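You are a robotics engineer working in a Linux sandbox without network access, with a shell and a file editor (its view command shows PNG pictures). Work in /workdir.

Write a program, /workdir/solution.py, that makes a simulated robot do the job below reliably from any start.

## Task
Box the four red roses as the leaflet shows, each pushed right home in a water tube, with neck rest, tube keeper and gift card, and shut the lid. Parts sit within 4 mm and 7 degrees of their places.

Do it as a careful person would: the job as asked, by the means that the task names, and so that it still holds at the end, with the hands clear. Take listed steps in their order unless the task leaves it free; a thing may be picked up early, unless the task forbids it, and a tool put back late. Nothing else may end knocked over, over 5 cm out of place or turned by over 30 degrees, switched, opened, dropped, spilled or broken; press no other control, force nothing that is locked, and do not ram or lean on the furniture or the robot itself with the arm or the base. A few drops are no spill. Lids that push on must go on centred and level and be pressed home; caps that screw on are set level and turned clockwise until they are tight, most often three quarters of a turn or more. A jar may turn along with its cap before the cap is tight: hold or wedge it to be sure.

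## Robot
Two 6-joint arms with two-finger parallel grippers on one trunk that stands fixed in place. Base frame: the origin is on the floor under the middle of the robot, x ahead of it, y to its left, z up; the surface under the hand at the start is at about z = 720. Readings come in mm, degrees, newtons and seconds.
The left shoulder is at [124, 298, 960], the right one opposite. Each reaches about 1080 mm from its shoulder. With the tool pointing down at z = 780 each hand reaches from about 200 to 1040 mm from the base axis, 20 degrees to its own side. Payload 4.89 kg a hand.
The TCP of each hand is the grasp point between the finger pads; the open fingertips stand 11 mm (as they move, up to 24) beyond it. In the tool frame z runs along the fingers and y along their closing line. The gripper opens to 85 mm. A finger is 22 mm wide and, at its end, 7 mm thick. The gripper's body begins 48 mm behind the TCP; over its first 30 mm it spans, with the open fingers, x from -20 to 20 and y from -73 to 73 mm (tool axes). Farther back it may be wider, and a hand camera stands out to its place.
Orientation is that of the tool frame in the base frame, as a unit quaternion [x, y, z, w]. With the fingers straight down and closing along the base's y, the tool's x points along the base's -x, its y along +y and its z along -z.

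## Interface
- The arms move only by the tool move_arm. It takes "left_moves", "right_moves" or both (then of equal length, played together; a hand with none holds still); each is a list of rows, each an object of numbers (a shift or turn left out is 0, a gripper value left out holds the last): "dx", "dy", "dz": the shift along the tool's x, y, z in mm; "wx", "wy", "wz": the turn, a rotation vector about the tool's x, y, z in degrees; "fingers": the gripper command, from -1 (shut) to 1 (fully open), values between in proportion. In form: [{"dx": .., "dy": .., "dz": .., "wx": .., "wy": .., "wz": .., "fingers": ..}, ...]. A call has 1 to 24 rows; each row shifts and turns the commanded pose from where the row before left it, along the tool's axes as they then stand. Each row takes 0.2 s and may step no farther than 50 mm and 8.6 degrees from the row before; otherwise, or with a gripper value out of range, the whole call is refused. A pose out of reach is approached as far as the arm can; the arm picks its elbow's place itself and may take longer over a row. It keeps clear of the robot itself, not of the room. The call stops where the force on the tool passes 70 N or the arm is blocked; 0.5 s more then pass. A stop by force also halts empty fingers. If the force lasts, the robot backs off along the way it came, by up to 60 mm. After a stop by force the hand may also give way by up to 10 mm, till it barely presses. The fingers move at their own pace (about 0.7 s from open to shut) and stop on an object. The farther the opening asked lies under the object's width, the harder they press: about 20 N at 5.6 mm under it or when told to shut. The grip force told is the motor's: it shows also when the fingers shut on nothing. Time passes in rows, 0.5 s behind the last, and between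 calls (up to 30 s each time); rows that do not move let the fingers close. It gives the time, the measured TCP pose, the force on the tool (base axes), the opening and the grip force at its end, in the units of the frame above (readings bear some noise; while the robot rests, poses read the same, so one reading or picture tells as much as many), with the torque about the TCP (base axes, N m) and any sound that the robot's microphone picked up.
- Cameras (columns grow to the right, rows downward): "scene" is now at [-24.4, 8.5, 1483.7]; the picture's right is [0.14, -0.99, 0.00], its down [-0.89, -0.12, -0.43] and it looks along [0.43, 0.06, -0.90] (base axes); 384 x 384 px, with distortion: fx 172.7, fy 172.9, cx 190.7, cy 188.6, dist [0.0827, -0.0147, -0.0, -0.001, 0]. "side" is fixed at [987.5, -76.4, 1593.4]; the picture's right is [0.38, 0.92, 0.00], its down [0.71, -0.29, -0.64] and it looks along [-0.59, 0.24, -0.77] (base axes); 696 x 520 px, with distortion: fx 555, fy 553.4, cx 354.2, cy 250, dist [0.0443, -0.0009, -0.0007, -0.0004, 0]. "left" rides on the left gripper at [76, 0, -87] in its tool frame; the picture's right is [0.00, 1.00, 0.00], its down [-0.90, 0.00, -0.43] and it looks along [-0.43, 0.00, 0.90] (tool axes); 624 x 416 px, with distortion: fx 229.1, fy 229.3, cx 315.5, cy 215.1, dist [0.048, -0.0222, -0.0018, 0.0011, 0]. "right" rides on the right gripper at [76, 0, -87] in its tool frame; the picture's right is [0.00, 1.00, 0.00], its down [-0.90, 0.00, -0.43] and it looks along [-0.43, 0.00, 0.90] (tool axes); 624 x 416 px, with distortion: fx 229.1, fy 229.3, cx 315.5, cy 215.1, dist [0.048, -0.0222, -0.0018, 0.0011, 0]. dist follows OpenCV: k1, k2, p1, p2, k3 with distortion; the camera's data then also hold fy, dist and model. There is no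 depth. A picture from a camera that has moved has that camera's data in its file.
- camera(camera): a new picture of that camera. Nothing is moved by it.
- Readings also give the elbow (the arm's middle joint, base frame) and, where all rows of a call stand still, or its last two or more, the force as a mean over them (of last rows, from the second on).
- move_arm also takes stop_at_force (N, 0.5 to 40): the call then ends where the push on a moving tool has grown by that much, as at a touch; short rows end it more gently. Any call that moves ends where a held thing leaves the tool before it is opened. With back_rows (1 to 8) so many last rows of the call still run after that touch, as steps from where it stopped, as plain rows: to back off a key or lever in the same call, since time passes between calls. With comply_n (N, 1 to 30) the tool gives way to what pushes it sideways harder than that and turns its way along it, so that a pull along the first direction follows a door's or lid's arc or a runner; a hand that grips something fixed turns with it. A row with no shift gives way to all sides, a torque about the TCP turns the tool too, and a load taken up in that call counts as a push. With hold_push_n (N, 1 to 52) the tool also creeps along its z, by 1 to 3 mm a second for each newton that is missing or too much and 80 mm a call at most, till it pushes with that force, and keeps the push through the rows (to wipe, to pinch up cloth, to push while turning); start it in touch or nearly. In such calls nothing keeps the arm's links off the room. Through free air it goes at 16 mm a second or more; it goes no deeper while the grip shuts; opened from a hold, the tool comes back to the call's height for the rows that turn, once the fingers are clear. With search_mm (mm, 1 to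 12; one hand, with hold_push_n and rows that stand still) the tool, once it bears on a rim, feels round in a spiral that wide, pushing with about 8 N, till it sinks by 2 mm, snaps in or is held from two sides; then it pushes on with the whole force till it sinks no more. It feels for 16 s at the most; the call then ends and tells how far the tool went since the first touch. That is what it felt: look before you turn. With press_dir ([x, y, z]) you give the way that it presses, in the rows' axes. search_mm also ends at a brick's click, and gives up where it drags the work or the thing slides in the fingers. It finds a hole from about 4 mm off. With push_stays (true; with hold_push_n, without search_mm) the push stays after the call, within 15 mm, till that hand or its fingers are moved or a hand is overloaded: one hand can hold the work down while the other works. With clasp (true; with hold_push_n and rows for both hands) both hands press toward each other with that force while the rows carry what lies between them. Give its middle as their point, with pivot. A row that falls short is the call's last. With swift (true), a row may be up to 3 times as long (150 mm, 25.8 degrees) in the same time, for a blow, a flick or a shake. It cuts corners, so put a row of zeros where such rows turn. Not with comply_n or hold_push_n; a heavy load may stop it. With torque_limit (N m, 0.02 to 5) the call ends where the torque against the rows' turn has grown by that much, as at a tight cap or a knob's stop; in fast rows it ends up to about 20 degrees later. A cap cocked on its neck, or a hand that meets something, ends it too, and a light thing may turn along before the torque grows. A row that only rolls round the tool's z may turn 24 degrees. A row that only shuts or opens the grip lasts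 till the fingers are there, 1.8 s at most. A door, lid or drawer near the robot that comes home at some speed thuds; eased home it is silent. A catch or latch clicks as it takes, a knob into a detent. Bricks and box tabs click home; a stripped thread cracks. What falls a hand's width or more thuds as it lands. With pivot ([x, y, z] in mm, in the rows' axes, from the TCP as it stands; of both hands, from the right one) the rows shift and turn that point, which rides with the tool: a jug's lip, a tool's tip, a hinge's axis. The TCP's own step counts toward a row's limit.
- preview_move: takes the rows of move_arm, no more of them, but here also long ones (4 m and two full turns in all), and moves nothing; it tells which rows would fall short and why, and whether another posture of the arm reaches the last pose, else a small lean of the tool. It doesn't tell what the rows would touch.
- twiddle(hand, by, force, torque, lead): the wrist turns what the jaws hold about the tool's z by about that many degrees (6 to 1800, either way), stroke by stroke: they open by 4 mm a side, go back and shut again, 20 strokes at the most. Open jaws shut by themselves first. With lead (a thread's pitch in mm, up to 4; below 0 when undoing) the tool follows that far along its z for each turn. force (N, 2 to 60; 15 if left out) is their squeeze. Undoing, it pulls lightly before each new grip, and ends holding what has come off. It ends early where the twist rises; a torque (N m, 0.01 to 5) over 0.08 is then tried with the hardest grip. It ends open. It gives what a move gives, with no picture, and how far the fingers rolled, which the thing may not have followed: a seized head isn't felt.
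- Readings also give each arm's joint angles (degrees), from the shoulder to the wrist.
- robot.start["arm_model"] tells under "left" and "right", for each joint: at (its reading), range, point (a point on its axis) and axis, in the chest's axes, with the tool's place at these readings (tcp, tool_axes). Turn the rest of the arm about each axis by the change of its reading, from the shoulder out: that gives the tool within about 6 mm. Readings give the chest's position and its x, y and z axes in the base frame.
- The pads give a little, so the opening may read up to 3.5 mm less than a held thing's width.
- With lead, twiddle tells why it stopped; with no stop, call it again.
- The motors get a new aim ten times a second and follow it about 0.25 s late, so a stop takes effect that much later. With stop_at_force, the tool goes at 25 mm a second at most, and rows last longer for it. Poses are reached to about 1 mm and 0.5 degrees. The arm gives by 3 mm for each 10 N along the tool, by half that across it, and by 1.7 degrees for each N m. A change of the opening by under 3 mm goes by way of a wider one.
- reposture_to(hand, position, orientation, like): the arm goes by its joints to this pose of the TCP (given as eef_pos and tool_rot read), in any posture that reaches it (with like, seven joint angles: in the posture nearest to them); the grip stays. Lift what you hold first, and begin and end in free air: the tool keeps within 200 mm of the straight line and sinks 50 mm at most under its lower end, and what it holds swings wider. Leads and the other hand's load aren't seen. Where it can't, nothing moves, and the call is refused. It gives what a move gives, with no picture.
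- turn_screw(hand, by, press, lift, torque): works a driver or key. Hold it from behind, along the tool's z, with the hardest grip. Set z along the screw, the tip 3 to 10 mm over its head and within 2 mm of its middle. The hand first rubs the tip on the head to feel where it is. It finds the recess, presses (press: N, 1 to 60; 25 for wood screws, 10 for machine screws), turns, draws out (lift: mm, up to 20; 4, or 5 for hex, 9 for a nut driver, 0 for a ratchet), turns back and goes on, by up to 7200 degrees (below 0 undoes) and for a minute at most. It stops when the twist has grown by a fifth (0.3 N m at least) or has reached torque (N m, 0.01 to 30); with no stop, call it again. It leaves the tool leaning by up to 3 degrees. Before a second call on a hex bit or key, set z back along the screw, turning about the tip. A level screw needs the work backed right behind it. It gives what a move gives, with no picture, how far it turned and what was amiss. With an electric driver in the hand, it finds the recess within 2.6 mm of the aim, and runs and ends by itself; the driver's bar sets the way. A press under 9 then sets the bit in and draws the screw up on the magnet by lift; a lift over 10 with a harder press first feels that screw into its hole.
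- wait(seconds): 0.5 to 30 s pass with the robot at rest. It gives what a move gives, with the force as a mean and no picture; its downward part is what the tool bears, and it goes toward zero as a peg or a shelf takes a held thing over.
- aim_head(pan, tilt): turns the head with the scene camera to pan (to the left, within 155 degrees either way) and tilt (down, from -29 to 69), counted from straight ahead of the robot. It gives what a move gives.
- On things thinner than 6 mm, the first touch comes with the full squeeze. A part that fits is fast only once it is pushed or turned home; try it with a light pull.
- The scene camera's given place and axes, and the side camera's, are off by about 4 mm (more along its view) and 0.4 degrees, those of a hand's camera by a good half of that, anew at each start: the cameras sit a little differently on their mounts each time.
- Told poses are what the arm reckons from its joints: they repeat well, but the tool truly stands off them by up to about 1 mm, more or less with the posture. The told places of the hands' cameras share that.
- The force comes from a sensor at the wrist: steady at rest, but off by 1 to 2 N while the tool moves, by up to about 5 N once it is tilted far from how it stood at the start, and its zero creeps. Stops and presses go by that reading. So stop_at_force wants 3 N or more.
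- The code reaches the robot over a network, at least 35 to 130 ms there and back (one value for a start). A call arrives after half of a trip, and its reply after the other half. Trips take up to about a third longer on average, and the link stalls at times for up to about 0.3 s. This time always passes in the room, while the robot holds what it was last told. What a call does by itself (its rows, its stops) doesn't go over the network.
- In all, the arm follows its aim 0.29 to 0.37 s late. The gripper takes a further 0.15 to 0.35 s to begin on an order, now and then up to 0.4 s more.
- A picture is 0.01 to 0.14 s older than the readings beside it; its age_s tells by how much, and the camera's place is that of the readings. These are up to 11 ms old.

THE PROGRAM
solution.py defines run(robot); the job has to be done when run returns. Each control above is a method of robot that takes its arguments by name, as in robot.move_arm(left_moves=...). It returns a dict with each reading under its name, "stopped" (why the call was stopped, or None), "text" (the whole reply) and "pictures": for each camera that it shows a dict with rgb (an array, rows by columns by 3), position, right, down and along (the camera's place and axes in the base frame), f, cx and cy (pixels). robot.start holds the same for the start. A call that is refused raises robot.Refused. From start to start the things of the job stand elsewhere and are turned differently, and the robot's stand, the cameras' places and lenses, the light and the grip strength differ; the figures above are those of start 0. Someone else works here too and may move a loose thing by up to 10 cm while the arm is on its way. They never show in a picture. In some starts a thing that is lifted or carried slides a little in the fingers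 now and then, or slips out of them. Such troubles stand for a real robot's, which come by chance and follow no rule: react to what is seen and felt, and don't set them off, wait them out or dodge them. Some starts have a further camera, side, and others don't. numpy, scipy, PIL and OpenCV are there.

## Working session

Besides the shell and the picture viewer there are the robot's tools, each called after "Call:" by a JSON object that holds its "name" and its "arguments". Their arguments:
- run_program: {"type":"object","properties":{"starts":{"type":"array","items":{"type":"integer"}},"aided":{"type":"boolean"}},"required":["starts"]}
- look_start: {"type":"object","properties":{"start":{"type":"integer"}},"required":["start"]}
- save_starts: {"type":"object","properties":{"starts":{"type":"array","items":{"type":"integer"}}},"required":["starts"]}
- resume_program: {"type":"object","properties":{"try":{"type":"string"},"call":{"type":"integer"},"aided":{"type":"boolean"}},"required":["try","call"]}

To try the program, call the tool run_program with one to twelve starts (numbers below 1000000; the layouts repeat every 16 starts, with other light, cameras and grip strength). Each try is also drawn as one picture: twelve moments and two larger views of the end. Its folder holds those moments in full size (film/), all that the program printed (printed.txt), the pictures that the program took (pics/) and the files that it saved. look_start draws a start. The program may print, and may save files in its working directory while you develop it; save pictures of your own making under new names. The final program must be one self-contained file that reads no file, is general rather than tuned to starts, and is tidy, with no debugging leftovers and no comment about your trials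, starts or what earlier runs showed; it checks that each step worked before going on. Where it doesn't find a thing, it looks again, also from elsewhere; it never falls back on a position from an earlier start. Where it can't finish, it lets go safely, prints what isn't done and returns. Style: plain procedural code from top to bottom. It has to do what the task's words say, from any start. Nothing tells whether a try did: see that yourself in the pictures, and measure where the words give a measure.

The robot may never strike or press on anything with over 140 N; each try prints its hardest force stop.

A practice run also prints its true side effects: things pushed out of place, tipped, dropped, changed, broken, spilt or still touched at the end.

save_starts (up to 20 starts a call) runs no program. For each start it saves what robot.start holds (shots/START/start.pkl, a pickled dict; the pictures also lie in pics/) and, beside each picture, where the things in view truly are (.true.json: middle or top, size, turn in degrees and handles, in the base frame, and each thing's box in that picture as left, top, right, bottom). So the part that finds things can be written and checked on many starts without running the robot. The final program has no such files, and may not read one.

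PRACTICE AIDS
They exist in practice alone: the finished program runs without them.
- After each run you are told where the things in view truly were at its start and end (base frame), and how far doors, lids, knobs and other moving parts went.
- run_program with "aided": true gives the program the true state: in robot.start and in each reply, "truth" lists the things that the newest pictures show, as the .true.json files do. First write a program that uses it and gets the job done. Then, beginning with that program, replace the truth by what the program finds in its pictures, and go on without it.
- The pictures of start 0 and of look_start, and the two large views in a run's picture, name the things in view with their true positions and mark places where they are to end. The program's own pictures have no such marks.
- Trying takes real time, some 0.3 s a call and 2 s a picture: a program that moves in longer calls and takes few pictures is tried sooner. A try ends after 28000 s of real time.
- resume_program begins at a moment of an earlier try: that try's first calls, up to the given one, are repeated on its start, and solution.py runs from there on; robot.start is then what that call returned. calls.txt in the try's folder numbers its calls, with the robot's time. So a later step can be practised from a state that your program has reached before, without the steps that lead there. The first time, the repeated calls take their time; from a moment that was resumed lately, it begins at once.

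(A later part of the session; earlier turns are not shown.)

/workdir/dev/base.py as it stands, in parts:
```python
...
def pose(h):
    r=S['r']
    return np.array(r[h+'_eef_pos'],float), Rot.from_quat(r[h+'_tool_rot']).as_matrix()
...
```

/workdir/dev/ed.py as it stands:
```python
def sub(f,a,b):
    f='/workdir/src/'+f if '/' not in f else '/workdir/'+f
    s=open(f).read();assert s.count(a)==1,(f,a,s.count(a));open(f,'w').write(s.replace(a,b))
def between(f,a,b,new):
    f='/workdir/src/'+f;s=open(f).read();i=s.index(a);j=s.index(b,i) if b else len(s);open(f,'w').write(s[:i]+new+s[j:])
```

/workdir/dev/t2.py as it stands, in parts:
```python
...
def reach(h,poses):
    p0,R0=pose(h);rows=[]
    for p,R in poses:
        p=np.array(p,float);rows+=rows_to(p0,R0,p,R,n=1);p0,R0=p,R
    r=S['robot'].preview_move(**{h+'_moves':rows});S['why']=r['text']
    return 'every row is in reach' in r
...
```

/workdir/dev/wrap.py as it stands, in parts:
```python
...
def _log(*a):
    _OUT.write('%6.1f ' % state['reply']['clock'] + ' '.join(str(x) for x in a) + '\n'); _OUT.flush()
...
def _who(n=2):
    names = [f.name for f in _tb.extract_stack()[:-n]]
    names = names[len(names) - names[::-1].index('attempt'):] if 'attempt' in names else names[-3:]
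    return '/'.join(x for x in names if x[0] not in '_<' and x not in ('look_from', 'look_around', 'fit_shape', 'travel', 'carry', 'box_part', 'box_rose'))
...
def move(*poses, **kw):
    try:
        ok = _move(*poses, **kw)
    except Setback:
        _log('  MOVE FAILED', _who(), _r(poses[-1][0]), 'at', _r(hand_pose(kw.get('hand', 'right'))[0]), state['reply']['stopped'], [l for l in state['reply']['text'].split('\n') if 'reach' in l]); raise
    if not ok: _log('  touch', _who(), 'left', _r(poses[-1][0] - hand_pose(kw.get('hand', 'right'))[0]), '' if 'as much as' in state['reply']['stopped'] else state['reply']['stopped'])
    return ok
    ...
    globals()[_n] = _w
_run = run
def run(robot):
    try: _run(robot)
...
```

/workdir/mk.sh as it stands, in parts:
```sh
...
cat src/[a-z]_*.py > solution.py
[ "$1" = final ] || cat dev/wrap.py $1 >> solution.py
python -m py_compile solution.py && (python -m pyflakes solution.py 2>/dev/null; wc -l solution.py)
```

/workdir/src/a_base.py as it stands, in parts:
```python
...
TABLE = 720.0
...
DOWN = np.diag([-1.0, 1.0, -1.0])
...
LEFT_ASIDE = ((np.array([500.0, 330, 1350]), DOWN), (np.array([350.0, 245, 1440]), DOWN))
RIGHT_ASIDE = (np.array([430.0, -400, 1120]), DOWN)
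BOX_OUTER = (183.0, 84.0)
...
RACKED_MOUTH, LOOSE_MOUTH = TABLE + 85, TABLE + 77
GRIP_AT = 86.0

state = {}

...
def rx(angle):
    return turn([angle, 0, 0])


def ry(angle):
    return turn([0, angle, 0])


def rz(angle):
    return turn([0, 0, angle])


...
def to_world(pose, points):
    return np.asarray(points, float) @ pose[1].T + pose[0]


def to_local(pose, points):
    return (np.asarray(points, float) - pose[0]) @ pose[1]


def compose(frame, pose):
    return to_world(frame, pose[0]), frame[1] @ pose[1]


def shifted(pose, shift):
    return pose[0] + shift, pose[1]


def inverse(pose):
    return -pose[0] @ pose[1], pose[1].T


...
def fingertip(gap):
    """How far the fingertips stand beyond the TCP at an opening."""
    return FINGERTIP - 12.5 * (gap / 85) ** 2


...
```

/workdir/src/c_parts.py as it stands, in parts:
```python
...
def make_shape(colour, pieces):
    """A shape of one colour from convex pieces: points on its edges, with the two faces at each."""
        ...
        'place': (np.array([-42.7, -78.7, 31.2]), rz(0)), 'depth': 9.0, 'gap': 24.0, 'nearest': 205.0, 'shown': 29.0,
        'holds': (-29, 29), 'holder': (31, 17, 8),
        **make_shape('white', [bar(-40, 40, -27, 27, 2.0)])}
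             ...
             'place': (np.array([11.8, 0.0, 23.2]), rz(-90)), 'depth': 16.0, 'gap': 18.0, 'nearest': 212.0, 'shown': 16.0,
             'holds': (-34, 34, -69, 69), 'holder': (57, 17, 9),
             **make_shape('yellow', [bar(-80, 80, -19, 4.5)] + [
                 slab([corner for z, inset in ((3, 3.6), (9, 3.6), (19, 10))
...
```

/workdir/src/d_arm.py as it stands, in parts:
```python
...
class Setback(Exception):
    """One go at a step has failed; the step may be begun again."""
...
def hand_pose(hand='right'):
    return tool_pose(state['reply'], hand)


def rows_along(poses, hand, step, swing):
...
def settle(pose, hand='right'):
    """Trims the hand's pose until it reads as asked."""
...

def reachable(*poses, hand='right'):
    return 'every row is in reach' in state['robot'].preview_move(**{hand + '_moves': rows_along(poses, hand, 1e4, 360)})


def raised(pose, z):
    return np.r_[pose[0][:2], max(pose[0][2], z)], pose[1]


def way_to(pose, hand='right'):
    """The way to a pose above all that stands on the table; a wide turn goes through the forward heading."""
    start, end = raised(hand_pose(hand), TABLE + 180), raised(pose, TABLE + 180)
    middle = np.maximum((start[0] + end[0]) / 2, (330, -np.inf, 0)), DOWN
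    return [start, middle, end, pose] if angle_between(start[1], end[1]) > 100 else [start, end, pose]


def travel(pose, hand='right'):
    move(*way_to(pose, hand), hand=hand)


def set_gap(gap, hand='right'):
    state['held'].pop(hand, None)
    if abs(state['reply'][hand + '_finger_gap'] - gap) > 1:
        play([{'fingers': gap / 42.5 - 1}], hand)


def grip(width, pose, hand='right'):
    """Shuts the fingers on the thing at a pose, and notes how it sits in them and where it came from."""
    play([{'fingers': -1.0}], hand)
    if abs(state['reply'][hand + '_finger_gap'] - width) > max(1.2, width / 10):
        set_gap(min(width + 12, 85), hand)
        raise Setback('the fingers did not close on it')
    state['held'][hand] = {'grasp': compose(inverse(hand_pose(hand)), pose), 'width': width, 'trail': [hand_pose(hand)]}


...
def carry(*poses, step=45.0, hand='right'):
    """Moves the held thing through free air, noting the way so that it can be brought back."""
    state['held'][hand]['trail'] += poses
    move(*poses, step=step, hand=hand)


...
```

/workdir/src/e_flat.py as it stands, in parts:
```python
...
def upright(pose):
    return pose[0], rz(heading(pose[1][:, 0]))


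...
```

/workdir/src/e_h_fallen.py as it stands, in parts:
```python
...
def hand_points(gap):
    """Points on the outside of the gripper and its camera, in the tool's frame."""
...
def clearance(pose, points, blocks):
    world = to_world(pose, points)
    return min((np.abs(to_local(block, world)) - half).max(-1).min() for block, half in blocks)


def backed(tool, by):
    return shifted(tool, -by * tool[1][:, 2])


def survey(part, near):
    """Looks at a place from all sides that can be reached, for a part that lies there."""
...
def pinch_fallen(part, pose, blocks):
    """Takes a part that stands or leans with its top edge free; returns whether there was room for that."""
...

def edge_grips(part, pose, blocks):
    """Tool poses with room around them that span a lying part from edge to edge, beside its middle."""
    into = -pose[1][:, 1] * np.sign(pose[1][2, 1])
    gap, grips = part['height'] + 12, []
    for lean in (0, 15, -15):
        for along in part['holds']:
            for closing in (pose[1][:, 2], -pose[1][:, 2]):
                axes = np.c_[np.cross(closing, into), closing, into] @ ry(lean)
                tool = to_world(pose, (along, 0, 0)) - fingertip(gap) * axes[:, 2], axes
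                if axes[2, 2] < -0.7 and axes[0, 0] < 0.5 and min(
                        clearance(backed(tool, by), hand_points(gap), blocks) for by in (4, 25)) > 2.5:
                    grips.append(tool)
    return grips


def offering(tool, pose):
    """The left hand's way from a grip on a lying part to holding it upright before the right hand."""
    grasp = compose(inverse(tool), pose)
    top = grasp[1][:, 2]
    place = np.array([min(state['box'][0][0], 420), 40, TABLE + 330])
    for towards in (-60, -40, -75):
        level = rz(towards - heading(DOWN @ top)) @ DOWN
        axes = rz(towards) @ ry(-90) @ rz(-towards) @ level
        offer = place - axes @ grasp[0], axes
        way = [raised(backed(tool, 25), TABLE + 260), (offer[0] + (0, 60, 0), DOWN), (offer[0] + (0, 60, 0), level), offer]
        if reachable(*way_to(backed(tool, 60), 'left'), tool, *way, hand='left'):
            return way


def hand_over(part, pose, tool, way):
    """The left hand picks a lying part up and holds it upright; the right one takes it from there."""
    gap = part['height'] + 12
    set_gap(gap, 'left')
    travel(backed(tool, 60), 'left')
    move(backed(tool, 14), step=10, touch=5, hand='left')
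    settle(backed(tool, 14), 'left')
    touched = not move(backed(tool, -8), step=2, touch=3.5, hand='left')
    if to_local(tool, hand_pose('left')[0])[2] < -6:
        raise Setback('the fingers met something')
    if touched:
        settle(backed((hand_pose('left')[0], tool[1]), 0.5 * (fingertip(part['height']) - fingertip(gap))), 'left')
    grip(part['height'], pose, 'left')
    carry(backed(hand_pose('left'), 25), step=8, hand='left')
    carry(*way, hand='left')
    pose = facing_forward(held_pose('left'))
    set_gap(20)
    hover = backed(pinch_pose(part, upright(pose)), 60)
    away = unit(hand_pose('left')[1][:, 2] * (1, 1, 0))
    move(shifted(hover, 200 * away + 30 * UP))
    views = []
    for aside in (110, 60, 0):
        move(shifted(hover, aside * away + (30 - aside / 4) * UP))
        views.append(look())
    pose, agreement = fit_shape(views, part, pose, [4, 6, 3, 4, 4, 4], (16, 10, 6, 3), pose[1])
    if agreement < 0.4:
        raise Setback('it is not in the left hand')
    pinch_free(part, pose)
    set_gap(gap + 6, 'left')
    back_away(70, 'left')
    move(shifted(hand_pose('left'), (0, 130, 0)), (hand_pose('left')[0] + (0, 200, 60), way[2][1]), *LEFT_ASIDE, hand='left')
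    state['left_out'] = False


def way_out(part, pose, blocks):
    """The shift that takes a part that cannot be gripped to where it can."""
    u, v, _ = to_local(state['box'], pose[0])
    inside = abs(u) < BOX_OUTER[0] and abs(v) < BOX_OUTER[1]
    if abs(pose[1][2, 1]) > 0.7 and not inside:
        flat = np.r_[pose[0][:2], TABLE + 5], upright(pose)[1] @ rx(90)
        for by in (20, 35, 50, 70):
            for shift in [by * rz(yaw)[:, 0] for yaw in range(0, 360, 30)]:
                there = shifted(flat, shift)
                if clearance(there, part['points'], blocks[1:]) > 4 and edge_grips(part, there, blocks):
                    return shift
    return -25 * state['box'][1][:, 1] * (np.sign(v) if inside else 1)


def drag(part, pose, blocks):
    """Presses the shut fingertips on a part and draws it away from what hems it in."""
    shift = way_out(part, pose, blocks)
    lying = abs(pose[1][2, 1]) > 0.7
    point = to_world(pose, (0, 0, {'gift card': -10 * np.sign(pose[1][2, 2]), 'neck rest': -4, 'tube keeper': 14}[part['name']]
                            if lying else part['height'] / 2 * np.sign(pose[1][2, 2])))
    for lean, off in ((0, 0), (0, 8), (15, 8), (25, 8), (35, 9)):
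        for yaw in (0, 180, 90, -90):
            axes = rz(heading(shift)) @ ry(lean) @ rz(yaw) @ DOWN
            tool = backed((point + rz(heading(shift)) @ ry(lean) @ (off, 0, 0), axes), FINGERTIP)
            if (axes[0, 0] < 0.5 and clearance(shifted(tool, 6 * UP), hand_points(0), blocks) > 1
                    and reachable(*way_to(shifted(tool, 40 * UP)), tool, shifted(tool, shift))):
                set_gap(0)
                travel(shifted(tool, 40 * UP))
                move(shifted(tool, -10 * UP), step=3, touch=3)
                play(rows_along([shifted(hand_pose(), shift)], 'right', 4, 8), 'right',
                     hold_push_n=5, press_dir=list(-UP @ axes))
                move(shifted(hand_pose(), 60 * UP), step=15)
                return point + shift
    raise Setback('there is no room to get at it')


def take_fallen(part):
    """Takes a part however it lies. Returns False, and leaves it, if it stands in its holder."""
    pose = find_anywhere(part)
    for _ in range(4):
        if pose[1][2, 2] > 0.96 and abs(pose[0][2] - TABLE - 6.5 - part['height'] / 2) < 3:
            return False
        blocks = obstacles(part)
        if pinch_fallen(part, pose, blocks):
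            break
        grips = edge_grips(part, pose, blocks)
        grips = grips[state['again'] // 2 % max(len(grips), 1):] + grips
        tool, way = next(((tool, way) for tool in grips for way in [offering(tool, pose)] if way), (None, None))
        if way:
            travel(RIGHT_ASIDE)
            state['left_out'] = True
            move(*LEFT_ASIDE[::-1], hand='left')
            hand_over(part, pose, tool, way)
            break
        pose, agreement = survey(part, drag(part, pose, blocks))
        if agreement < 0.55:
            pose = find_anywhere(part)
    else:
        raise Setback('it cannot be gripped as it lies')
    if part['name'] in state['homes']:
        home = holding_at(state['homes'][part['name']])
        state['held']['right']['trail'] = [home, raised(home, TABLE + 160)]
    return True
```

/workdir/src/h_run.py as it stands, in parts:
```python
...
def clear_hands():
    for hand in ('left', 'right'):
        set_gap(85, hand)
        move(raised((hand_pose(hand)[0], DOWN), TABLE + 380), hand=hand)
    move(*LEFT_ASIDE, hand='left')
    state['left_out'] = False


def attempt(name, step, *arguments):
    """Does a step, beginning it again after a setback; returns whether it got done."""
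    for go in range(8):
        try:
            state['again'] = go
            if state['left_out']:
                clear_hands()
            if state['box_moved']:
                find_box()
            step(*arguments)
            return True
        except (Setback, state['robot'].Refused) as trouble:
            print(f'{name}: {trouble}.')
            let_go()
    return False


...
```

Call:
{"name": "run_program", "arguments": {"starts": [4,7,13], "aided": true}}

```text
start 4: the program ran to its end; ended at 392 s after 290 calls; force stops 0; side effects: none; picture: runs/022_start4/film.png
truly, at the start (base frame, mm): long rose box middle [516.0, -84.0, 752.0], turned -93.0 degrees; neck rest middle [337.0, 3.0, 745.0], turned -94.0 degrees; tube keeper middle [373.0, 0.0, 753.0], turned -94.0 degrees; gift card middle [326.0, -205.0, 753.0], turned -85.0 degrees; water tube middle [287.0, 156.0, 766.0], turned -85.0 degrees; water tube middle [333.0, 160.0, 766.0], turned -85.0 degrees; water tube middle [379.0, 165.0, 766.0], turned -85.0 degrees; water tube middle [425.0, 169.0, 766.0], turned -85.0 degrees; long red rose middle [432.0, -314.0, 733.0], turned 0.0 degrees; short red rose middle [397.0, -357.0, 734.0], turned 0.0 degrees; long red rose middle [432.0, -400.0, 733.0], turned 0.0 degrees; short red rose middle [397.0, -443.0, 734.0], turned 0.0 degrees; rose box lid middle [634.0, -90.0, 863.0], turned to 112.0 degrees (shut 0.0, open 112.0); rose box leaflet middle [732.0, -185.0, 853.0], turned -90.0 degrees; satin reel middle [918.0, 65.0, 733.0], turned -180.0 degrees; satin reel middle [918.0, -25.0, 733.0], turned -180.0 degrees
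truly, at the end (base frame, mm): long rose box middle [516.0, -84.0, 752.0], turned -93.0 degrees; neck rest middle [337.0, 3.0, 745.0], turned -94.0 degrees; tube keeper middle [373.0, 0.0, 753.0], turned -94.0 degrees; gift card middle [335.0, -201.0, 730.0], turned -93.0 degrees; water tube middle [287.0, 156.0, 766.0], turned -85.0 degrees; water tube middle [333.0, 160.0, 766.0], turned -85.0 degrees; water tube middle [379.0, 165.0, 766.0], turned -85.0 degrees; water tube middle [425.0, 169.0, 766.0], turned -85.0 degrees; long red rose middle [432.0, -314.0, 733.0], turned 0.0 degrees; short red rose middle [397.0, -357.0, 734.0], turned 0.0 degrees; long red rose middle [432.0, -400.0, 733.0], turned 0.0 degrees; short red rose middle [397.0, -443.0, 734.0], turned 0.0 degrees; card holder middle [296.0, -199.0, 728.0], turned -92.0 degrees; slotted block middle [355.0, 1.0, 729.0], turned -94.0 degrees; rose box lid middle [634.0, -90.0, 863.0], turned to 112.0 degrees (shut 0.0, open 112.0); tube rack middle [356.0, 163.0, 738.0], turned -85.0 degrees
truly, parts that move: rose box lid turns from 0 (shut) to 112 (open) degrees: 112 at the start, 112 to 112 on the way, 112 at the end
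55 gift card: it slipped out of the fingers.
128 gift card: there is no room to get at it.
166 gift card: there is no room to get at it.
207 gift card: there is no room to get at it.
247 gift card: there is no room to get at it.
285 gift card: there is no room to get at it.
324 gift card: there is no room to get at it.
382 gift card: there is no room to get at it.

start 7: the program ran to its end; ended at 357 s after 253 calls; force stops 0; side effects: none; picture: runs/022_start7/film.png
truly, at the start (base frame, mm): long rose box middle [461.0, 58.0, 752.0], turned -90.0 degrees; neck rest middle [273.0, 115.0, 745.0], turned -95.0 degrees; tube keeper middle [308.0, 112.0, 753.0], turned -95.0 degrees; gift card middle [303.0, -31.0, 753.0], turned -105.0 degrees; water tube middle [361.0, 304.0, 766.0], turned -85.0 degrees; water tube middle [407.0, 307.0, 766.0], turned -85.0 degrees; water tube middle [453.0, 311.0, 766.0], turned -85.0 degrees; water tube middle [499.0, 314.0, 766.0], turned -85.0 degrees; long red rose middle [382.0, -164.0, 733.0], turned 0.0 degrees; short red rose middle [347.0, -207.0, 734.0], turned 0.0 degrees; long red rose middle [382.0, -250.0, 733.0], turned 0.0 degrees; short red rose middle [347.0, -293.0, 734.0], turned 0.0 degrees; satin reel middle [880.0, 305.0, 733.0], turned 180.0 degrees; rose box lid middle [578.0, 59.0, 863.0], turned to 112.0 degrees (shut 0.0, open 112.0); satin reel middle [868.0, 215.0, 733.0], turned 180.0 degrees; rose box leaflet middle [706.0, 70.0, 853.0], turned -86.0 degrees
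truly, at the end (base frame, mm): long rose box middle [461.0, 58.0, 752.0], turned -90.0 degrees; neck rest middle [273.0, 115.0, 745.0], turned -95.0 degrees; tube keeper middle [308.0, 112.0, 753.0], turned -95.0 degrees; gift card middle [309.0, -38.0, 733.0], turned -106.0 degrees; water tube middle [361.0, 304.0, 766.0], turned -85.0 degrees; water tube middle [407.0, 307.0, 766.0], turned -85.0 degrees; water tube middle [453.0, 311.0, 766.0], turned -85.0 degrees; water tube middle [499.0, 314.0, 766.0], turned -85.0 degrees; long red rose middle [382.0, -164.0, 733.0], turned 0.0 degrees; short red rose middle [347.0, -207.0, 734.0], turned 0.0 degrees; long red rose middle [382.0, -250.0, 733.0], turned 0.0 degrees; short red rose middle [347.0, -293.0, 734.0], turned 0.0 degrees; card holder middle [282.0, -30.0, 728.0], turned -106.0 degrees; slotted block middle [290.0, 114.0, 729.0], turned -95.0 degrees; rose box lid middle [578.0, 59.0, 863.0], turned to 112.0 degrees (shut 0.0, open 112.0); tube rack middle [430.0, 309.0, 738.0], turned -85.0 degrees
truly, parts that move: rose box lid turns from 0 (shut) to 112 (open) degrees: 112 at the start, 112 to 112 on the way, 112 at the end
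51 gift card: it slipped out of the fingers.
117 gift card: there is no room to get at it.
159 gift card: there is no room to get at it.
200 gift card: there is no room to get at it.
241 gift card: there is no room to get at it.
269 gift card: the arm could not get there.
301 gift card: there is no room to get at it.
348 gift card: there is no room to get at it.

start 13: the program ran to its end; ended at 1451 s after 1663 calls; force stops 0; side effects: none; picture: runs/022_start13/film.png
truly, at the start (base frame, mm): long rose box middle [421.0, -31.0, 752.0], turned -87.0 degrees; neck rest middle [251.0, 66.0, 745.0], turned -93.0 degrees; tube keeper middle [287.0, 64.0, 753.0], turned -93.0 degrees; gift card middle [246.0, -168.0, 753.0], turned -112.0 degrees; water tube middle [372.0, 229.0, 766.0], turned -95.0 degrees; water tube middle [418.0, 225.0, 766.0], turned -95.0 degrees; water tube middle [464.0, 221.0, 766.0], turned -95.0 degrees; water tube middle [510.0, 217.0, 766.0], turned -95.0 degrees; long red rose middle [332.0, -264.0, 733.0], turned 0.0 degrees; short red rose middle [297.0, -307.0, 734.0], turned 0.0 degrees; long red rose middle [332.0, -350.0, 733.0], turned 0.0 degrees; short red rose middle [297.0, -393.0, 734.0], turned 0.0 degrees; rose box lid middle [538.0, -24.0, 863.0], turned to 112.0 degrees (shut 0.0, open 112.0); tube rack middle [441.0, 223.0, 738.0], turned -95.0 degrees; rose box leaflet middle [652.0, -132.0, 853.0], turned -86.0 degrees; slotted block middle [269.0, 65.0, 729.0], turned -93.0 degrees
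truly, at the end (base frame, mm): long rose box middle [421.0, -31.0, 752.0], turned -87.0 degrees; neck rest middle [251.0, 66.0, 745.0], turned -93.0 degrees; tube keeper middle [287.0, 64.0, 753.0], turned -93.0 degrees; gift card middle [252.0, -69.0, 721.0], turned -73.0 degrees; water tube middle [372.0, 229.0, 766.0], turned -95.0 degrees; water tube middle [418.0, 225.0, 766.0], turned -95.0 degrees; water tube middle [464.0, 221.0, 766.0], turned -95.0 degrees; water tube middle [510.0, 217.0, 766.0], turned -95.0 degrees; long red rose middle [332.0, -264.0, 733.0], turned 0.0 degrees; short red rose middle [297.0, -307.0, 734.0], turned 0.0 degrees; long red rose middle [332.0, -350.0, 733.0], turned 0.0 degrees; short red rose middle [297.0, -393.0, 734.0], turned 0.0 degrees; card holder middle [248.0, -169.0, 728.0], turned -112.0 degrees; slotted block middle [269.0, 65.0, 729.0], turned -93.0 degrees; rose box lid middle [539.0, -24.0, 863.0], turned to 112.0 degrees (shut 0.0, open 112.0); tube rack middle [441.0, 223.0, 738.0], turned -95.0 degrees
truly, parts that move: rose box lid turns from 0 (shut) to 112 (open) degrees: 112 at the start, 112 to 112 on the way, 112 at the end
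58 gift card: it slipped out of the fingers.
246 gift card: it cannot be gripped as it lies.
446 gift card: it cannot be gripped as it lies.
648 gift card: it cannot be gripped as it lies.
844 gift card: it cannot be gripped as it lies.
1040 gift card: it cannot be gripped as it lies.
1240 gift card: it cannot be gripped as it lies.
1440 gift card: it cannot be gripped as it lies.
```

```bash
cd /workdir; mv src/e_g.py src/e_h_fallen.py 2>/dev/null; ls src; for s in 4 7 13; do echo == $s; grep -vE 'LOOK|box_stays|find_standing' runs/022_start$s/out.txt | sed -n '7,22p' | cut -c1-170; done
```

```text
a_base.py
all.py
b_box.py
c_parts.py
d_arm.py
e_flat.py
e_h_fallen.py
f_rose.py
h_run.py
== 4
  55.0   MOVE FAILED take_part 337.5 -203.7 880.0 at 337.8 -203.9 880.1 None []
  55.0 >>> gift card: it slipped out of the fingers.
  66.9   fit seat q=0.27 d 5.4 5.5 -1.2 a 1.7 @ 445.9 -42.4 750.0
  66.9   fit seat q=0.29 d 0.1 0.1 0.3 a 0.2 @ 440.7 -36.8 763.5
  66.9   fit seat q=0.00 d 0.0 0.0 0.0 a 0.0 @ 440.6 -36.7 775.2
  91.0   FALLEN 4 q=1.00 box 125.9 -142.6 10.4 tilt 111 yaw -87 | err 0.6 -0.5 0.4 tilt 109
  91.0   -> drag
 109.1   touch take_fallen/drag left 0.3 -0.2 -14.2 
 127.9   FALLEN 4 q=1.00 box 126.7 -175.0 10.1 tilt 110 yaw -93 | err 0.2 0.4 0.1 tilt 109
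 127.9   -> drag
 127.9 >>> gift card: there is no room to get at it.
 145.5   fit seat q=0.27 d 5.2 5.4 -1.3 a 1.7 @ 445.7 -42.1 749.9
 145.5   fit seat q=0.19 d 0.4 0.3 0.5 a 0.5 @ 440.9 -37.1 763.7
 145.5   fit seat q=0.10 d 0.0 1.5 -9.5 a 0.5 @ 442.2 -36.8 765.7
 166.3   FALLEN 4 q=1.00 box 126.8 -174.8 10.3 tilt 111 yaw -93 | err 0.3 0.3 0.3 tilt 109
 166.3   -> drag
== 7
  51.2   MOVE FAILED take_part 305.3 -31.5 820.2 at 305.1 -31.5 819.5 None []
  51.2 >>> gift card: it slipped out of the fingers.
  64.2   fit seat q=0.27 d 5.3 5.3 -1.4 a 2.1 @ 388.1 96.7 749.8
  64.2   fit seat q=0.38 d 0.4 0.2 0.8 a 0.3 @ 382.9 101.7 764.0
  64.2   fit seat q=0.00 d 0.0 0.0 0.0 a 0.0 @ 382.8 102.0 775.2
  83.6   FALLEN 3 q=1.00 box 98.4 -127.7 12.9 tilt 116 yaw -106 | err 1.0 0.2 -0.1 tilt 116
  83.6   -> drag
  97.0   touch take_fallen/drag left -0.6 0.0 -15.4 
 116.7   FALLEN 4 q=1.00 box 98.0 -151.5 13.0 tilt 116 yaw -106 | err 0.2 -0.3 -0.0 tilt 116
 116.7   -> drag
 116.7 >>> gift card: there is no room to get at it.
 136.8   fit seat q=0.00 d 0.0 0.0 0.0 a 0.0 @ 382.8 102.0 751.2
 136.8   fit seat q=0.42 d 0.0 -0.0 0.3 a 0.0 @ 382.7 102.0 763.5
 136.8   fit seat q=0.00 d -0.0 -0.0 -0.0 a 0.0 @ 382.8 102.0 775.2
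 159.1   FALLEN 4 q=1.00 box 98.0 -151.7 13.0 tilt 116 yaw -106 | err 0.0 -0.2 0.0 tilt 116
 159.1   -> drag
== 13
  57.5   MOVE FAILED pocket_card 341.3 6.9 880.0 at 340.7 6.6 880.6 None []
  57.5 >>> gift card: it slipped out of the fingers.
  70.0   fit seat q=0.06 d 2.1 1.4 2.5 a 2.4 @ 340.3 4.8 753.7
  70.0   fit seat q=0.06 d 0.2 0.2 -0.2 a 0.5 @ 339.0 6.6 763.0
  70.0   fit seat q=0.06 d 0.0 1.6 -9.8 a 0.1 @ 340.4 6.9 765.4
  89.7   FALLEN 3 q=0.97 box 79.7 -122.5 2.6 tilt 91 yaw -70 | err -1.0 0.1 1.6 tilt 90
  89.7   -> drag
 105.5   touch take_fallen/drag left -1.4 -0.1 -9.2 
 128.3   FALLEN 4 q=0.97 box 50.2 -135.2 2.3 tilt 90 yaw -70 | err -1.3 -0.1 1.3 tilt 90
 128.3   -> drag
 147.3   touch take_fallen/drag left -0.4 0.2 -10.7 
 169.8   FALLEN 4 q=0.99 box 38.8 -140.5 2.4 tilt 90 yaw -70 | err -1.3 -1.0 1.4 tilt 90
 169.8   -> drag
 188.2   touch take_fallen/drag left -0.6 0.0 -9.1 
 208.2   FALLEN 4 q=1.00 box 29.6 -152.6 2.0 tilt 90 yaw -71 | err -0.8 -0.5 1.0 tilt 90
 208.2   -> drag
```

```bash
cd /workdir/dev && mv ../src/e_h_fallen.py ../src/e_g.py && python - <<'E'
from ed import *
sub('c_parts.py',"'holds': (-29, 29), 'holder': (31, 17, 8),","'spans': ((0, -4), (0, 8), (0, -14), (2, -29), (2, 29)), 'press_at': 0.0, 'holder': (31, 17, 8),")
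sub('c_parts.py',"             'holds': (-34, 34, -69, 69), 'holder': (57, 17, 9),\n             **make_shape('yellow'","             'spans': ((2, -34), (2, 34), (2, -69), (2, 69)), 'press_at': -4.0, 'holder': (57, 17, 9),\n             **make_shape('yellow'")
sub('c_parts.py',"          'holds': (-34, 34, -69, 69), 'holder': (57, 17, 9),\n","          'spans': ((2, -34), (2, 34), (2, -69), (2, 69)), 'press_at': 14.0, 'holder': (57, 17, 9),\n")
between('e_g.py','def edge_grips','    carry(backed(hand_pose(\'left\'), 25)','''def edge_grips(part, pose, blocks):
    """Grips (tool pose, width) that span a lying part from edge to edge and leave the middle of its top free."""
    into = -pose[1][:, 1] * np.sign(pose[1][2, 1])
    grips = []
    for lean in (0, 15, -15):
        for axis, aside in part['spans']:
            width = part['height' if axis else 'length']
            gap = min(width + 12, 85)
            for closing in (pose[1][:, axis], -pose[1][:, axis]):
                axes = np.c_[np.cross(closing, into), closing, into] @ ry(lean)
                tool = backed((pose[0] + aside * pose[1][:, 2 - axis], axes), fingertip(gap))
                if axes[2, 2] < -0.65 and axes[0, 0] < 0.5 and min(
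                        clearance(backed(tool, by), hand_points(gap), blocks) for by in (4, 25)) > 2.5:
                    grips.append((tool, width))
    return grips


def offering(tool, pose):
    """The left hand's way from a grip on a lying part to holding it upright before the right hand."""
    grasp = compose(inverse(tool), pose)
    place = np.array([min(state['box'][0][0], 420), 40, TABLE + 330])
    for towards in (-60, -40, -75):
        offer = compose((place, rz(towards - 90 * np.sign(grasp[1][2, 1]))), inverse(grasp))
        level = offer[0] + (0, 60, 0), rz(towards) @ ry(90) @ rz(-towards) @ offer[1]
        way = [raised(backed(tool, 25), TABLE + 260), (level[0], DOWN), level, offer]
        if reachable(*way_to(backed(tool, 60), 'left'), tool, *way, hand='left'):
            return way


def hand_over(part, pose, grips):
    """The left hand picks a lying part up and holds it upright, and the right one takes it from there.

    Returns whether any of the grips was within reach."""
    travel(RIGHT_ASIDE)
    state['left_out'] = True
    move(*LEFT_ASIDE[::-1], hand='left')
    for tool, width in grips:
        way = offering(tool, pose)
        if way:
            break
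    else:
        clear_hands()
        return False
    gap = min(width + 12, 85)
    set_gap(gap, 'left')
    travel(backed(tool, 60), 'left')
    move(backed(tool, 14), step=10, touch=5, hand='left')
    settle(backed(tool, 14), 'left')
    touched = not move(backed(tool, -8), step=2, touch=3.5, hand='left')
    if to_local(tool, hand_pose('left')[0])[2] < -6:
        raise Setback('the fingers met something')
    if touched:
        settle(backed((hand_pose('left')[0], tool[1]), 0.5 * (fingertip(width) - fingertip(gap))), 'left')
    grip(width, pose, 'left')
''')
sub('e_g.py',"set_gap(gap + 6, 'left')","set_gap(min(gap + 6, 85), 'left')")
sub('e_g.py',"""    state['left_out'] = False


def way_out""","""    state['left_out'] = False
    return True


def way_out""")
between('e_g.py','def way_out','    for lean, off in','''def way_out(part, pose, blocks):
    """The shift that takes a part that cannot be gripped to where it can, without running it into anything."""
    u, v, _ = to_local(state['box'], pose[0])
    inside = abs(u) < BOX_OUTER[0] and abs(v) < BOX_OUTER[1]
    if inside or abs(pose[1][2, 1]) < 0.7:
        return -25 * state['box'][1][:, 1] * (np.sign(v) if inside else 1)
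    flat = np.r_[pose[0][:2], TABLE + 5], upright(pose)[1] @ rx(90)
    for by in (20, 35, 50, 70, 90):
        for shift in [by * rz(yaw)[:, 0] for yaw in range(0, 360, 15)]:
            room = [clearance(shifted(flat, share * shift), part['points'], blocks[1:]) for share in (0, 0.3, 0.6, 1)]
            if min(room) > min(room[0] - 1, 2) and room[-1] > 4 and edge_grips(part, shifted(flat, shift), blocks):
                return shift
    raise Setback('there is no room to get at it')


def drag(part, pose, blocks):
    """Presses the shut fingertips on a part and draws it away from what hems it in."""
    shift = way_out(part, pose, blocks)
    lying = abs(pose[1][2, 1]) > 0.7
    point = to_world(pose, (0, 0, part['press_at'] if lying else part['height'] / 2 * np.sign(pose[1][2, 2])))
''')
between('e_g.py',"        if pinch_fallen(part, pose, blocks):","        pose, agreement = survey(part, drag",'''        grips = edge_grips(part, pose, blocks)
        first = (state['again'] - 1) % max(len(grips), 1)
        if pinch_fallen(part, pose, blocks) or (grips and hand_over(part, pose, grips[first:] + grips[:first])):
            break
''')
sub('d_arm.py',"> max(1.2, width / 10):","> min(max(1.2, width / 10), 4):")
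sub('dev/wrap.py',"_run = run\n","""def reachable(*poses, hand='right'):
    text = state['robot'].preview_move(**{hand + '_moves': rows_along(poses, hand, 1e4, 360)}); ok = 'every row is in reach' in text
    if not ok and 'look_around' not in [f.name for f in _tb.extract_stack()]: _log('  unreachable', _who(), len(poses), str(text)[:260].replace('\\n', ' '))
    return ok
_run = run
""")
sub('h_run.py',"for go in range(8):","for go in range(GOES):")
sub('a_base.py',"GRIP_AT = 86.0\n","GRIP_AT = 86.0\nGOES = 8\n")
s=open('drop2.py').read();open('drop2.py','w').write(s+'GOES = 3\n')
E
cd .. && ./mk.sh dev/drop2.py
```

```text
1628 solution.py
```

Call:
{"name": "run_program", "arguments": {"starts": [4,13], "aided": true}}

```text
start 4: the program ran to its end; ended at 162 s after 110 calls; force stops 0; side effects: none; picture: runs/023_start4/film.png
truly, at the start (base frame, mm): long rose box middle [516.0, -84.0, 752.0], turned -93.0 degrees; neck rest middle [337.0, 3.0, 745.0], turned -94.0 degrees; tube keeper middle [373.0, 0.0, 753.0], turned -94.0 degrees; gift card middle [326.0, -205.0, 753.0], turned -85.0 degrees; water tube middle [287.0, 156.0, 766.0], turned -85.0 degrees; water tube middle [333.0, 160.0, 766.0], turned -85.0 degrees; water tube middle [379.0, 165.0, 766.0], turned -85.0 degrees; water tube middle [425.0, 169.0, 766.0], turned -85.0 degrees; long red rose middle [432.0, -314.0, 733.0], turned 0.0 degrees; short red rose middle [397.0, -357.0, 734.0], turned 0.0 degrees; long red rose middle [432.0, -400.0, 733.0], turned 0.0 degrees; short red rose middle [397.0, -443.0, 734.0], turned 0.0 degrees; rose box lid middle [634.0, -90.0, 863.0], turned to 112.0 degrees (shut 0.0, open 112.0); rose box leaflet middle [732.0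, -185.0, 853.0], turned -90.0 degrees; satin reel middle [918.0, 65.0, 733.0], turned -180.0 degrees; satin reel middle [918.0, -25.0, 733.0], turned -180.0 degrees
truly, at the end (base frame, mm): long rose box middle [516.0, -84.0, 752.0], turned -93.0 degrees; neck rest middle [337.0, 3.0, 745.0], turned -94.0 degrees; tube keeper middle [370.0, 0.0, 753.0], turned -94.0 degrees; gift card middle [407.0, 23.0, 733.0], turned -86.0 degrees; water tube middle [287.0, 156.0, 766.0], turned -85.0 degrees; water tube middle [333.0, 160.0, 766.0], turned -85.0 degrees; water tube middle [379.0, 165.0, 766.0], turned -85.0 degrees; water tube middle [425.0, 169.0, 766.0], turned -85.0 degrees; long red rose middle [432.0, -314.0, 733.0], turned 0.0 degrees; short red rose middle [397.0, -357.0, 734.0], turned 0.0 degrees; long red rose middle [432.0, -400.0, 733.0], turned 0.0 degrees; short red rose middle [397.0, -443.0, 734.0], turned 0.0 degrees; tube rack middle [356.0, 163.0, 738.0], turned -85.0 degrees; slotted block middle [355.0, 1.0, 729.0], turned -94.0 degrees; rose box lid middle [634.0, -90.0, 863.0], turned to 112.0 degrees (shut 0.0, open 112.0)
truly, parts that move: rose box lid turns from 0 (shut) to 112 (open) degrees: 112 at the start, 112 to 112 on the way, 112 at the end
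55 gift card: it slipped out of the fingers.
149 gift card: the arm could not get there.
159 gift card: the arm could not get there.

start 13: the program ran to its end; ended at 470 s after 314 calls; force stops 0; side effects: none; picture: runs/023_start13/film.png
truly, at the start (base frame, mm): long rose box middle [421.0, -31.0, 752.0], turned -87.0 degrees; neck rest middle [251.0, 66.0, 745.0], turned -93.0 degrees; tube keeper middle [287.0, 64.0, 753.0], turned -93.0 degrees; gift card middle [246.0, -168.0, 753.0], turned -112.0 degrees; water tube middle [372.0, 229.0, 766.0], turned -95.0 degrees; water tube middle [418.0, 225.0, 766.0], turned -95.0 degrees; water tube middle [464.0, 221.0, 766.0], turned -95.0 degrees; water tube middle [510.0, 217.0, 766.0], turned -95.0 degrees; long red rose middle [332.0, -264.0, 733.0], turned 0.0 degrees; short red rose middle [297.0, -307.0, 734.0], turned 0.0 degrees; long red rose middle [332.0, -350.0, 733.0], turned 0.0 degrees; short red rose middle [297.0, -393.0, 734.0], turned 0.0 degrees; rose box lid middle [538.0, -24.0, 863.0], turned to 112.0 degrees (shut 0.0, open 112.0); tube rack middle [441.0, 223.0, 738.0], turned -95.0 degrees; rose box leaflet middle [652.0, -132.0, 853.0], turned -86.0 degrees; slotted block middle [269.0, 65.0, 729.0], turned -93.0 degrees
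truly, at the end (base frame, mm): long rose box middle [421.0, -31.0, 752.0], turned -87.0 degrees; neck rest middle [251.0, 66.0, 745.0], turned -93.0 degrees; tube keeper middle [287.0, 64.0, 753.0], turned -93.0 degrees; gift card middle [289.0, -129.0, 729.0], turned -49.0 degrees; water tube middle [372.0, 229.0, 766.0], turned -95.0 degrees; water tube middle [418.0, 225.0, 766.0], turned -95.0 degrees; water tube middle [464.0, 221.0, 766.0], turned -95.0 degrees; water tube middle [510.0, 217.0, 766.0], turned -95.0 degrees; long red rose middle [332.0, -264.0, 733.0], turned 0.0 degrees; short red rose middle [297.0, -307.0, 734.0], turned 0.0 degrees; long red rose middle [332.0, -350.0, 733.0], turned 0.0 degrees; short red rose middle [297.0, -393.0, 734.0], turned 0.0 degrees; card holder middle [245.0, -167.0, 728.0], turned -107.0 degrees; slotted block middle [269.0, 65.0, 729.0], turned -93.0 degrees; rose box lid middle [538.0, -24.0, 863.0], turned to 112.0 degrees (shut 0.0, open 112.0); rose box leaflet middle [652.0, -132.0, 853.0], turned -86.0 degrees
truly, parts that move: rose box lid turns from 0 (shut) to 112 (open) degrees: 112 at the start, 112 to 112 on the way, 112 at the end
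53 gift card: it slipped out of the fingers.
269 gift card: it cannot be gripped as it lies.
462 gift card: it cannot be gripped as it lies.
```

```bash
cd /workdir; for s in 4 13; do echo == $s; grep -vE 'LOOK|box_stays|find_standing|fit seat q=0.[0-4]' runs/023_start$s/out.txt | sed -n '7,36p' | cut -c1-330; done
```

```text
== 4
  54.7   MOVE FAILED take_part 338.3 -204.4 880.0 at 338.3 -203.5 880.1 None []
  54.7 >>> gift card: it slipped out of the fingers.
  87.7   FALLEN 4 q=1.00 box 125.6 -141.3 10.4 tilt 110 yaw -86 | err -0.4 -0.6 0.4 tilt 109
  87.7   -> hand_over
 136.0   fit take_fallen/hand_over q=0.71 d -0.1 1.9 1.2 a 2.1 @ 417.7 43.4 1051.4
 136.0   -> pinch_free
 148.9   MOVE FAILED take_fallen/hand_over 350.0 245.0 1440.0 at 380.8 164.2 1046.5 None ["left hand out of reach, approached as far as the arm can: row 2 (row 2: the arm would meet the robot's body; short by 33.0 mm and 0.0 degrees)"]
 148.9 >>> gift card: the arm could not get there.
 153.7    heard: thud let_go/put_back/set_gap/play/play
 159.2   MOVE FAILED clear_hands 380.8 164.2 1100.0 at 380.8 164.8 1046.5 None ['left hand out of reach, approached as far as the arm can: row 1 (row 1: joint 4 at its end (1 is at the shoulder); short by 4.0 mm and 7.0 degrees)']
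 159.2 >>> gift card: the arm could not get there.
== 13
  52.9   MOVE FAILED pocket_card 341.9 7.1 880.0 at 342.2 7.1 880.4 None []
  52.9 >>> gift card: it slipped out of the fingers.
  79.2   FALLEN 1 q=0.00
  90.4   FALLEN 3 q=0.00
 109.9   FALLEN 4 q=0.97 box 102.7 -137.6 12.5 tilt 67 yaw -47 | err -0.8 -0.5 1.5 tilt 67
 109.9   -> drag
 129.9   touch take_fallen/drag left 0.5 0.1 -12.4 
 151.6   FALLEN 4 q=0.96 box 93.9 -136.1 11.6 tilt 69 yaw -49 | err -0.7 -0.6 1.6 tilt 70
 151.6   -> drag
 170.5   touch take_fallen/drag left -0.3 -0.1 -12.6 
 191.8   FALLEN 4 q=0.96 box 93.6 -136.5 11.6 tilt 69 yaw -49 | err -1.2 -0.4 1.6 tilt 70
 191.8   -> drag
 209.9   touch take_fallen/drag left -0.8 -0.2 -12.5 
 231.1   FALLEN 4 q=0.97 box 93.0 -136.4 11.4 tilt 69 yaw -49 | err -1.1 -0.7 1.4 tilt 71
 231.1   -> drag
 248.0   touch take_fallen/drag left 0.2 -0.0 -12.5 
 269.3   FALLEN 4 q=0.97 box 92.6 -136.9 11.3 tilt 70 yaw -49 | err -1.6 -0.4 1.3 tilt 71
 269.3 >>> gift card: it cannot be gripped as it lies.
 308.8   FALLEN 4 q=0.97 box 92.5 -136.5 11.2 tilt 70 yaw -49 | err -1.2 -0.3 1.2 tilt 71
 308.8   -> drag
 326.3   touch take_fallen/drag left -0.4 0.1 -12.6 
 347.4   FALLEN 4 q=0.97 box 92.0 -136.9 11.0 tilt 70 yaw -49 | err -0.7 -0.7 1.0 tilt 71
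 347.4   -> drag
 365.4   touch take_fallen/drag left -0.9 -0.1 -12.4 
 386.5   FALLEN 4 q=0.97 box 91.1 -137.1 10.9 tilt 70 yaw -50 | err -1.0 0.1 0.9 tilt 71
 386.5   -> drag
 403.2   touch take_fallen/drag left -0.5 -0.5 -12.4 
 424.3   FALLEN 4 q=0.97 box 90.7 -137.2 10.7 tilt 71 yaw -50 | err -1.1 -0.5 0.7 tilt 71
 424.3   -> drag
 440.5   touch take_fallen/drag left 0.0 0.1 -12.9 
```

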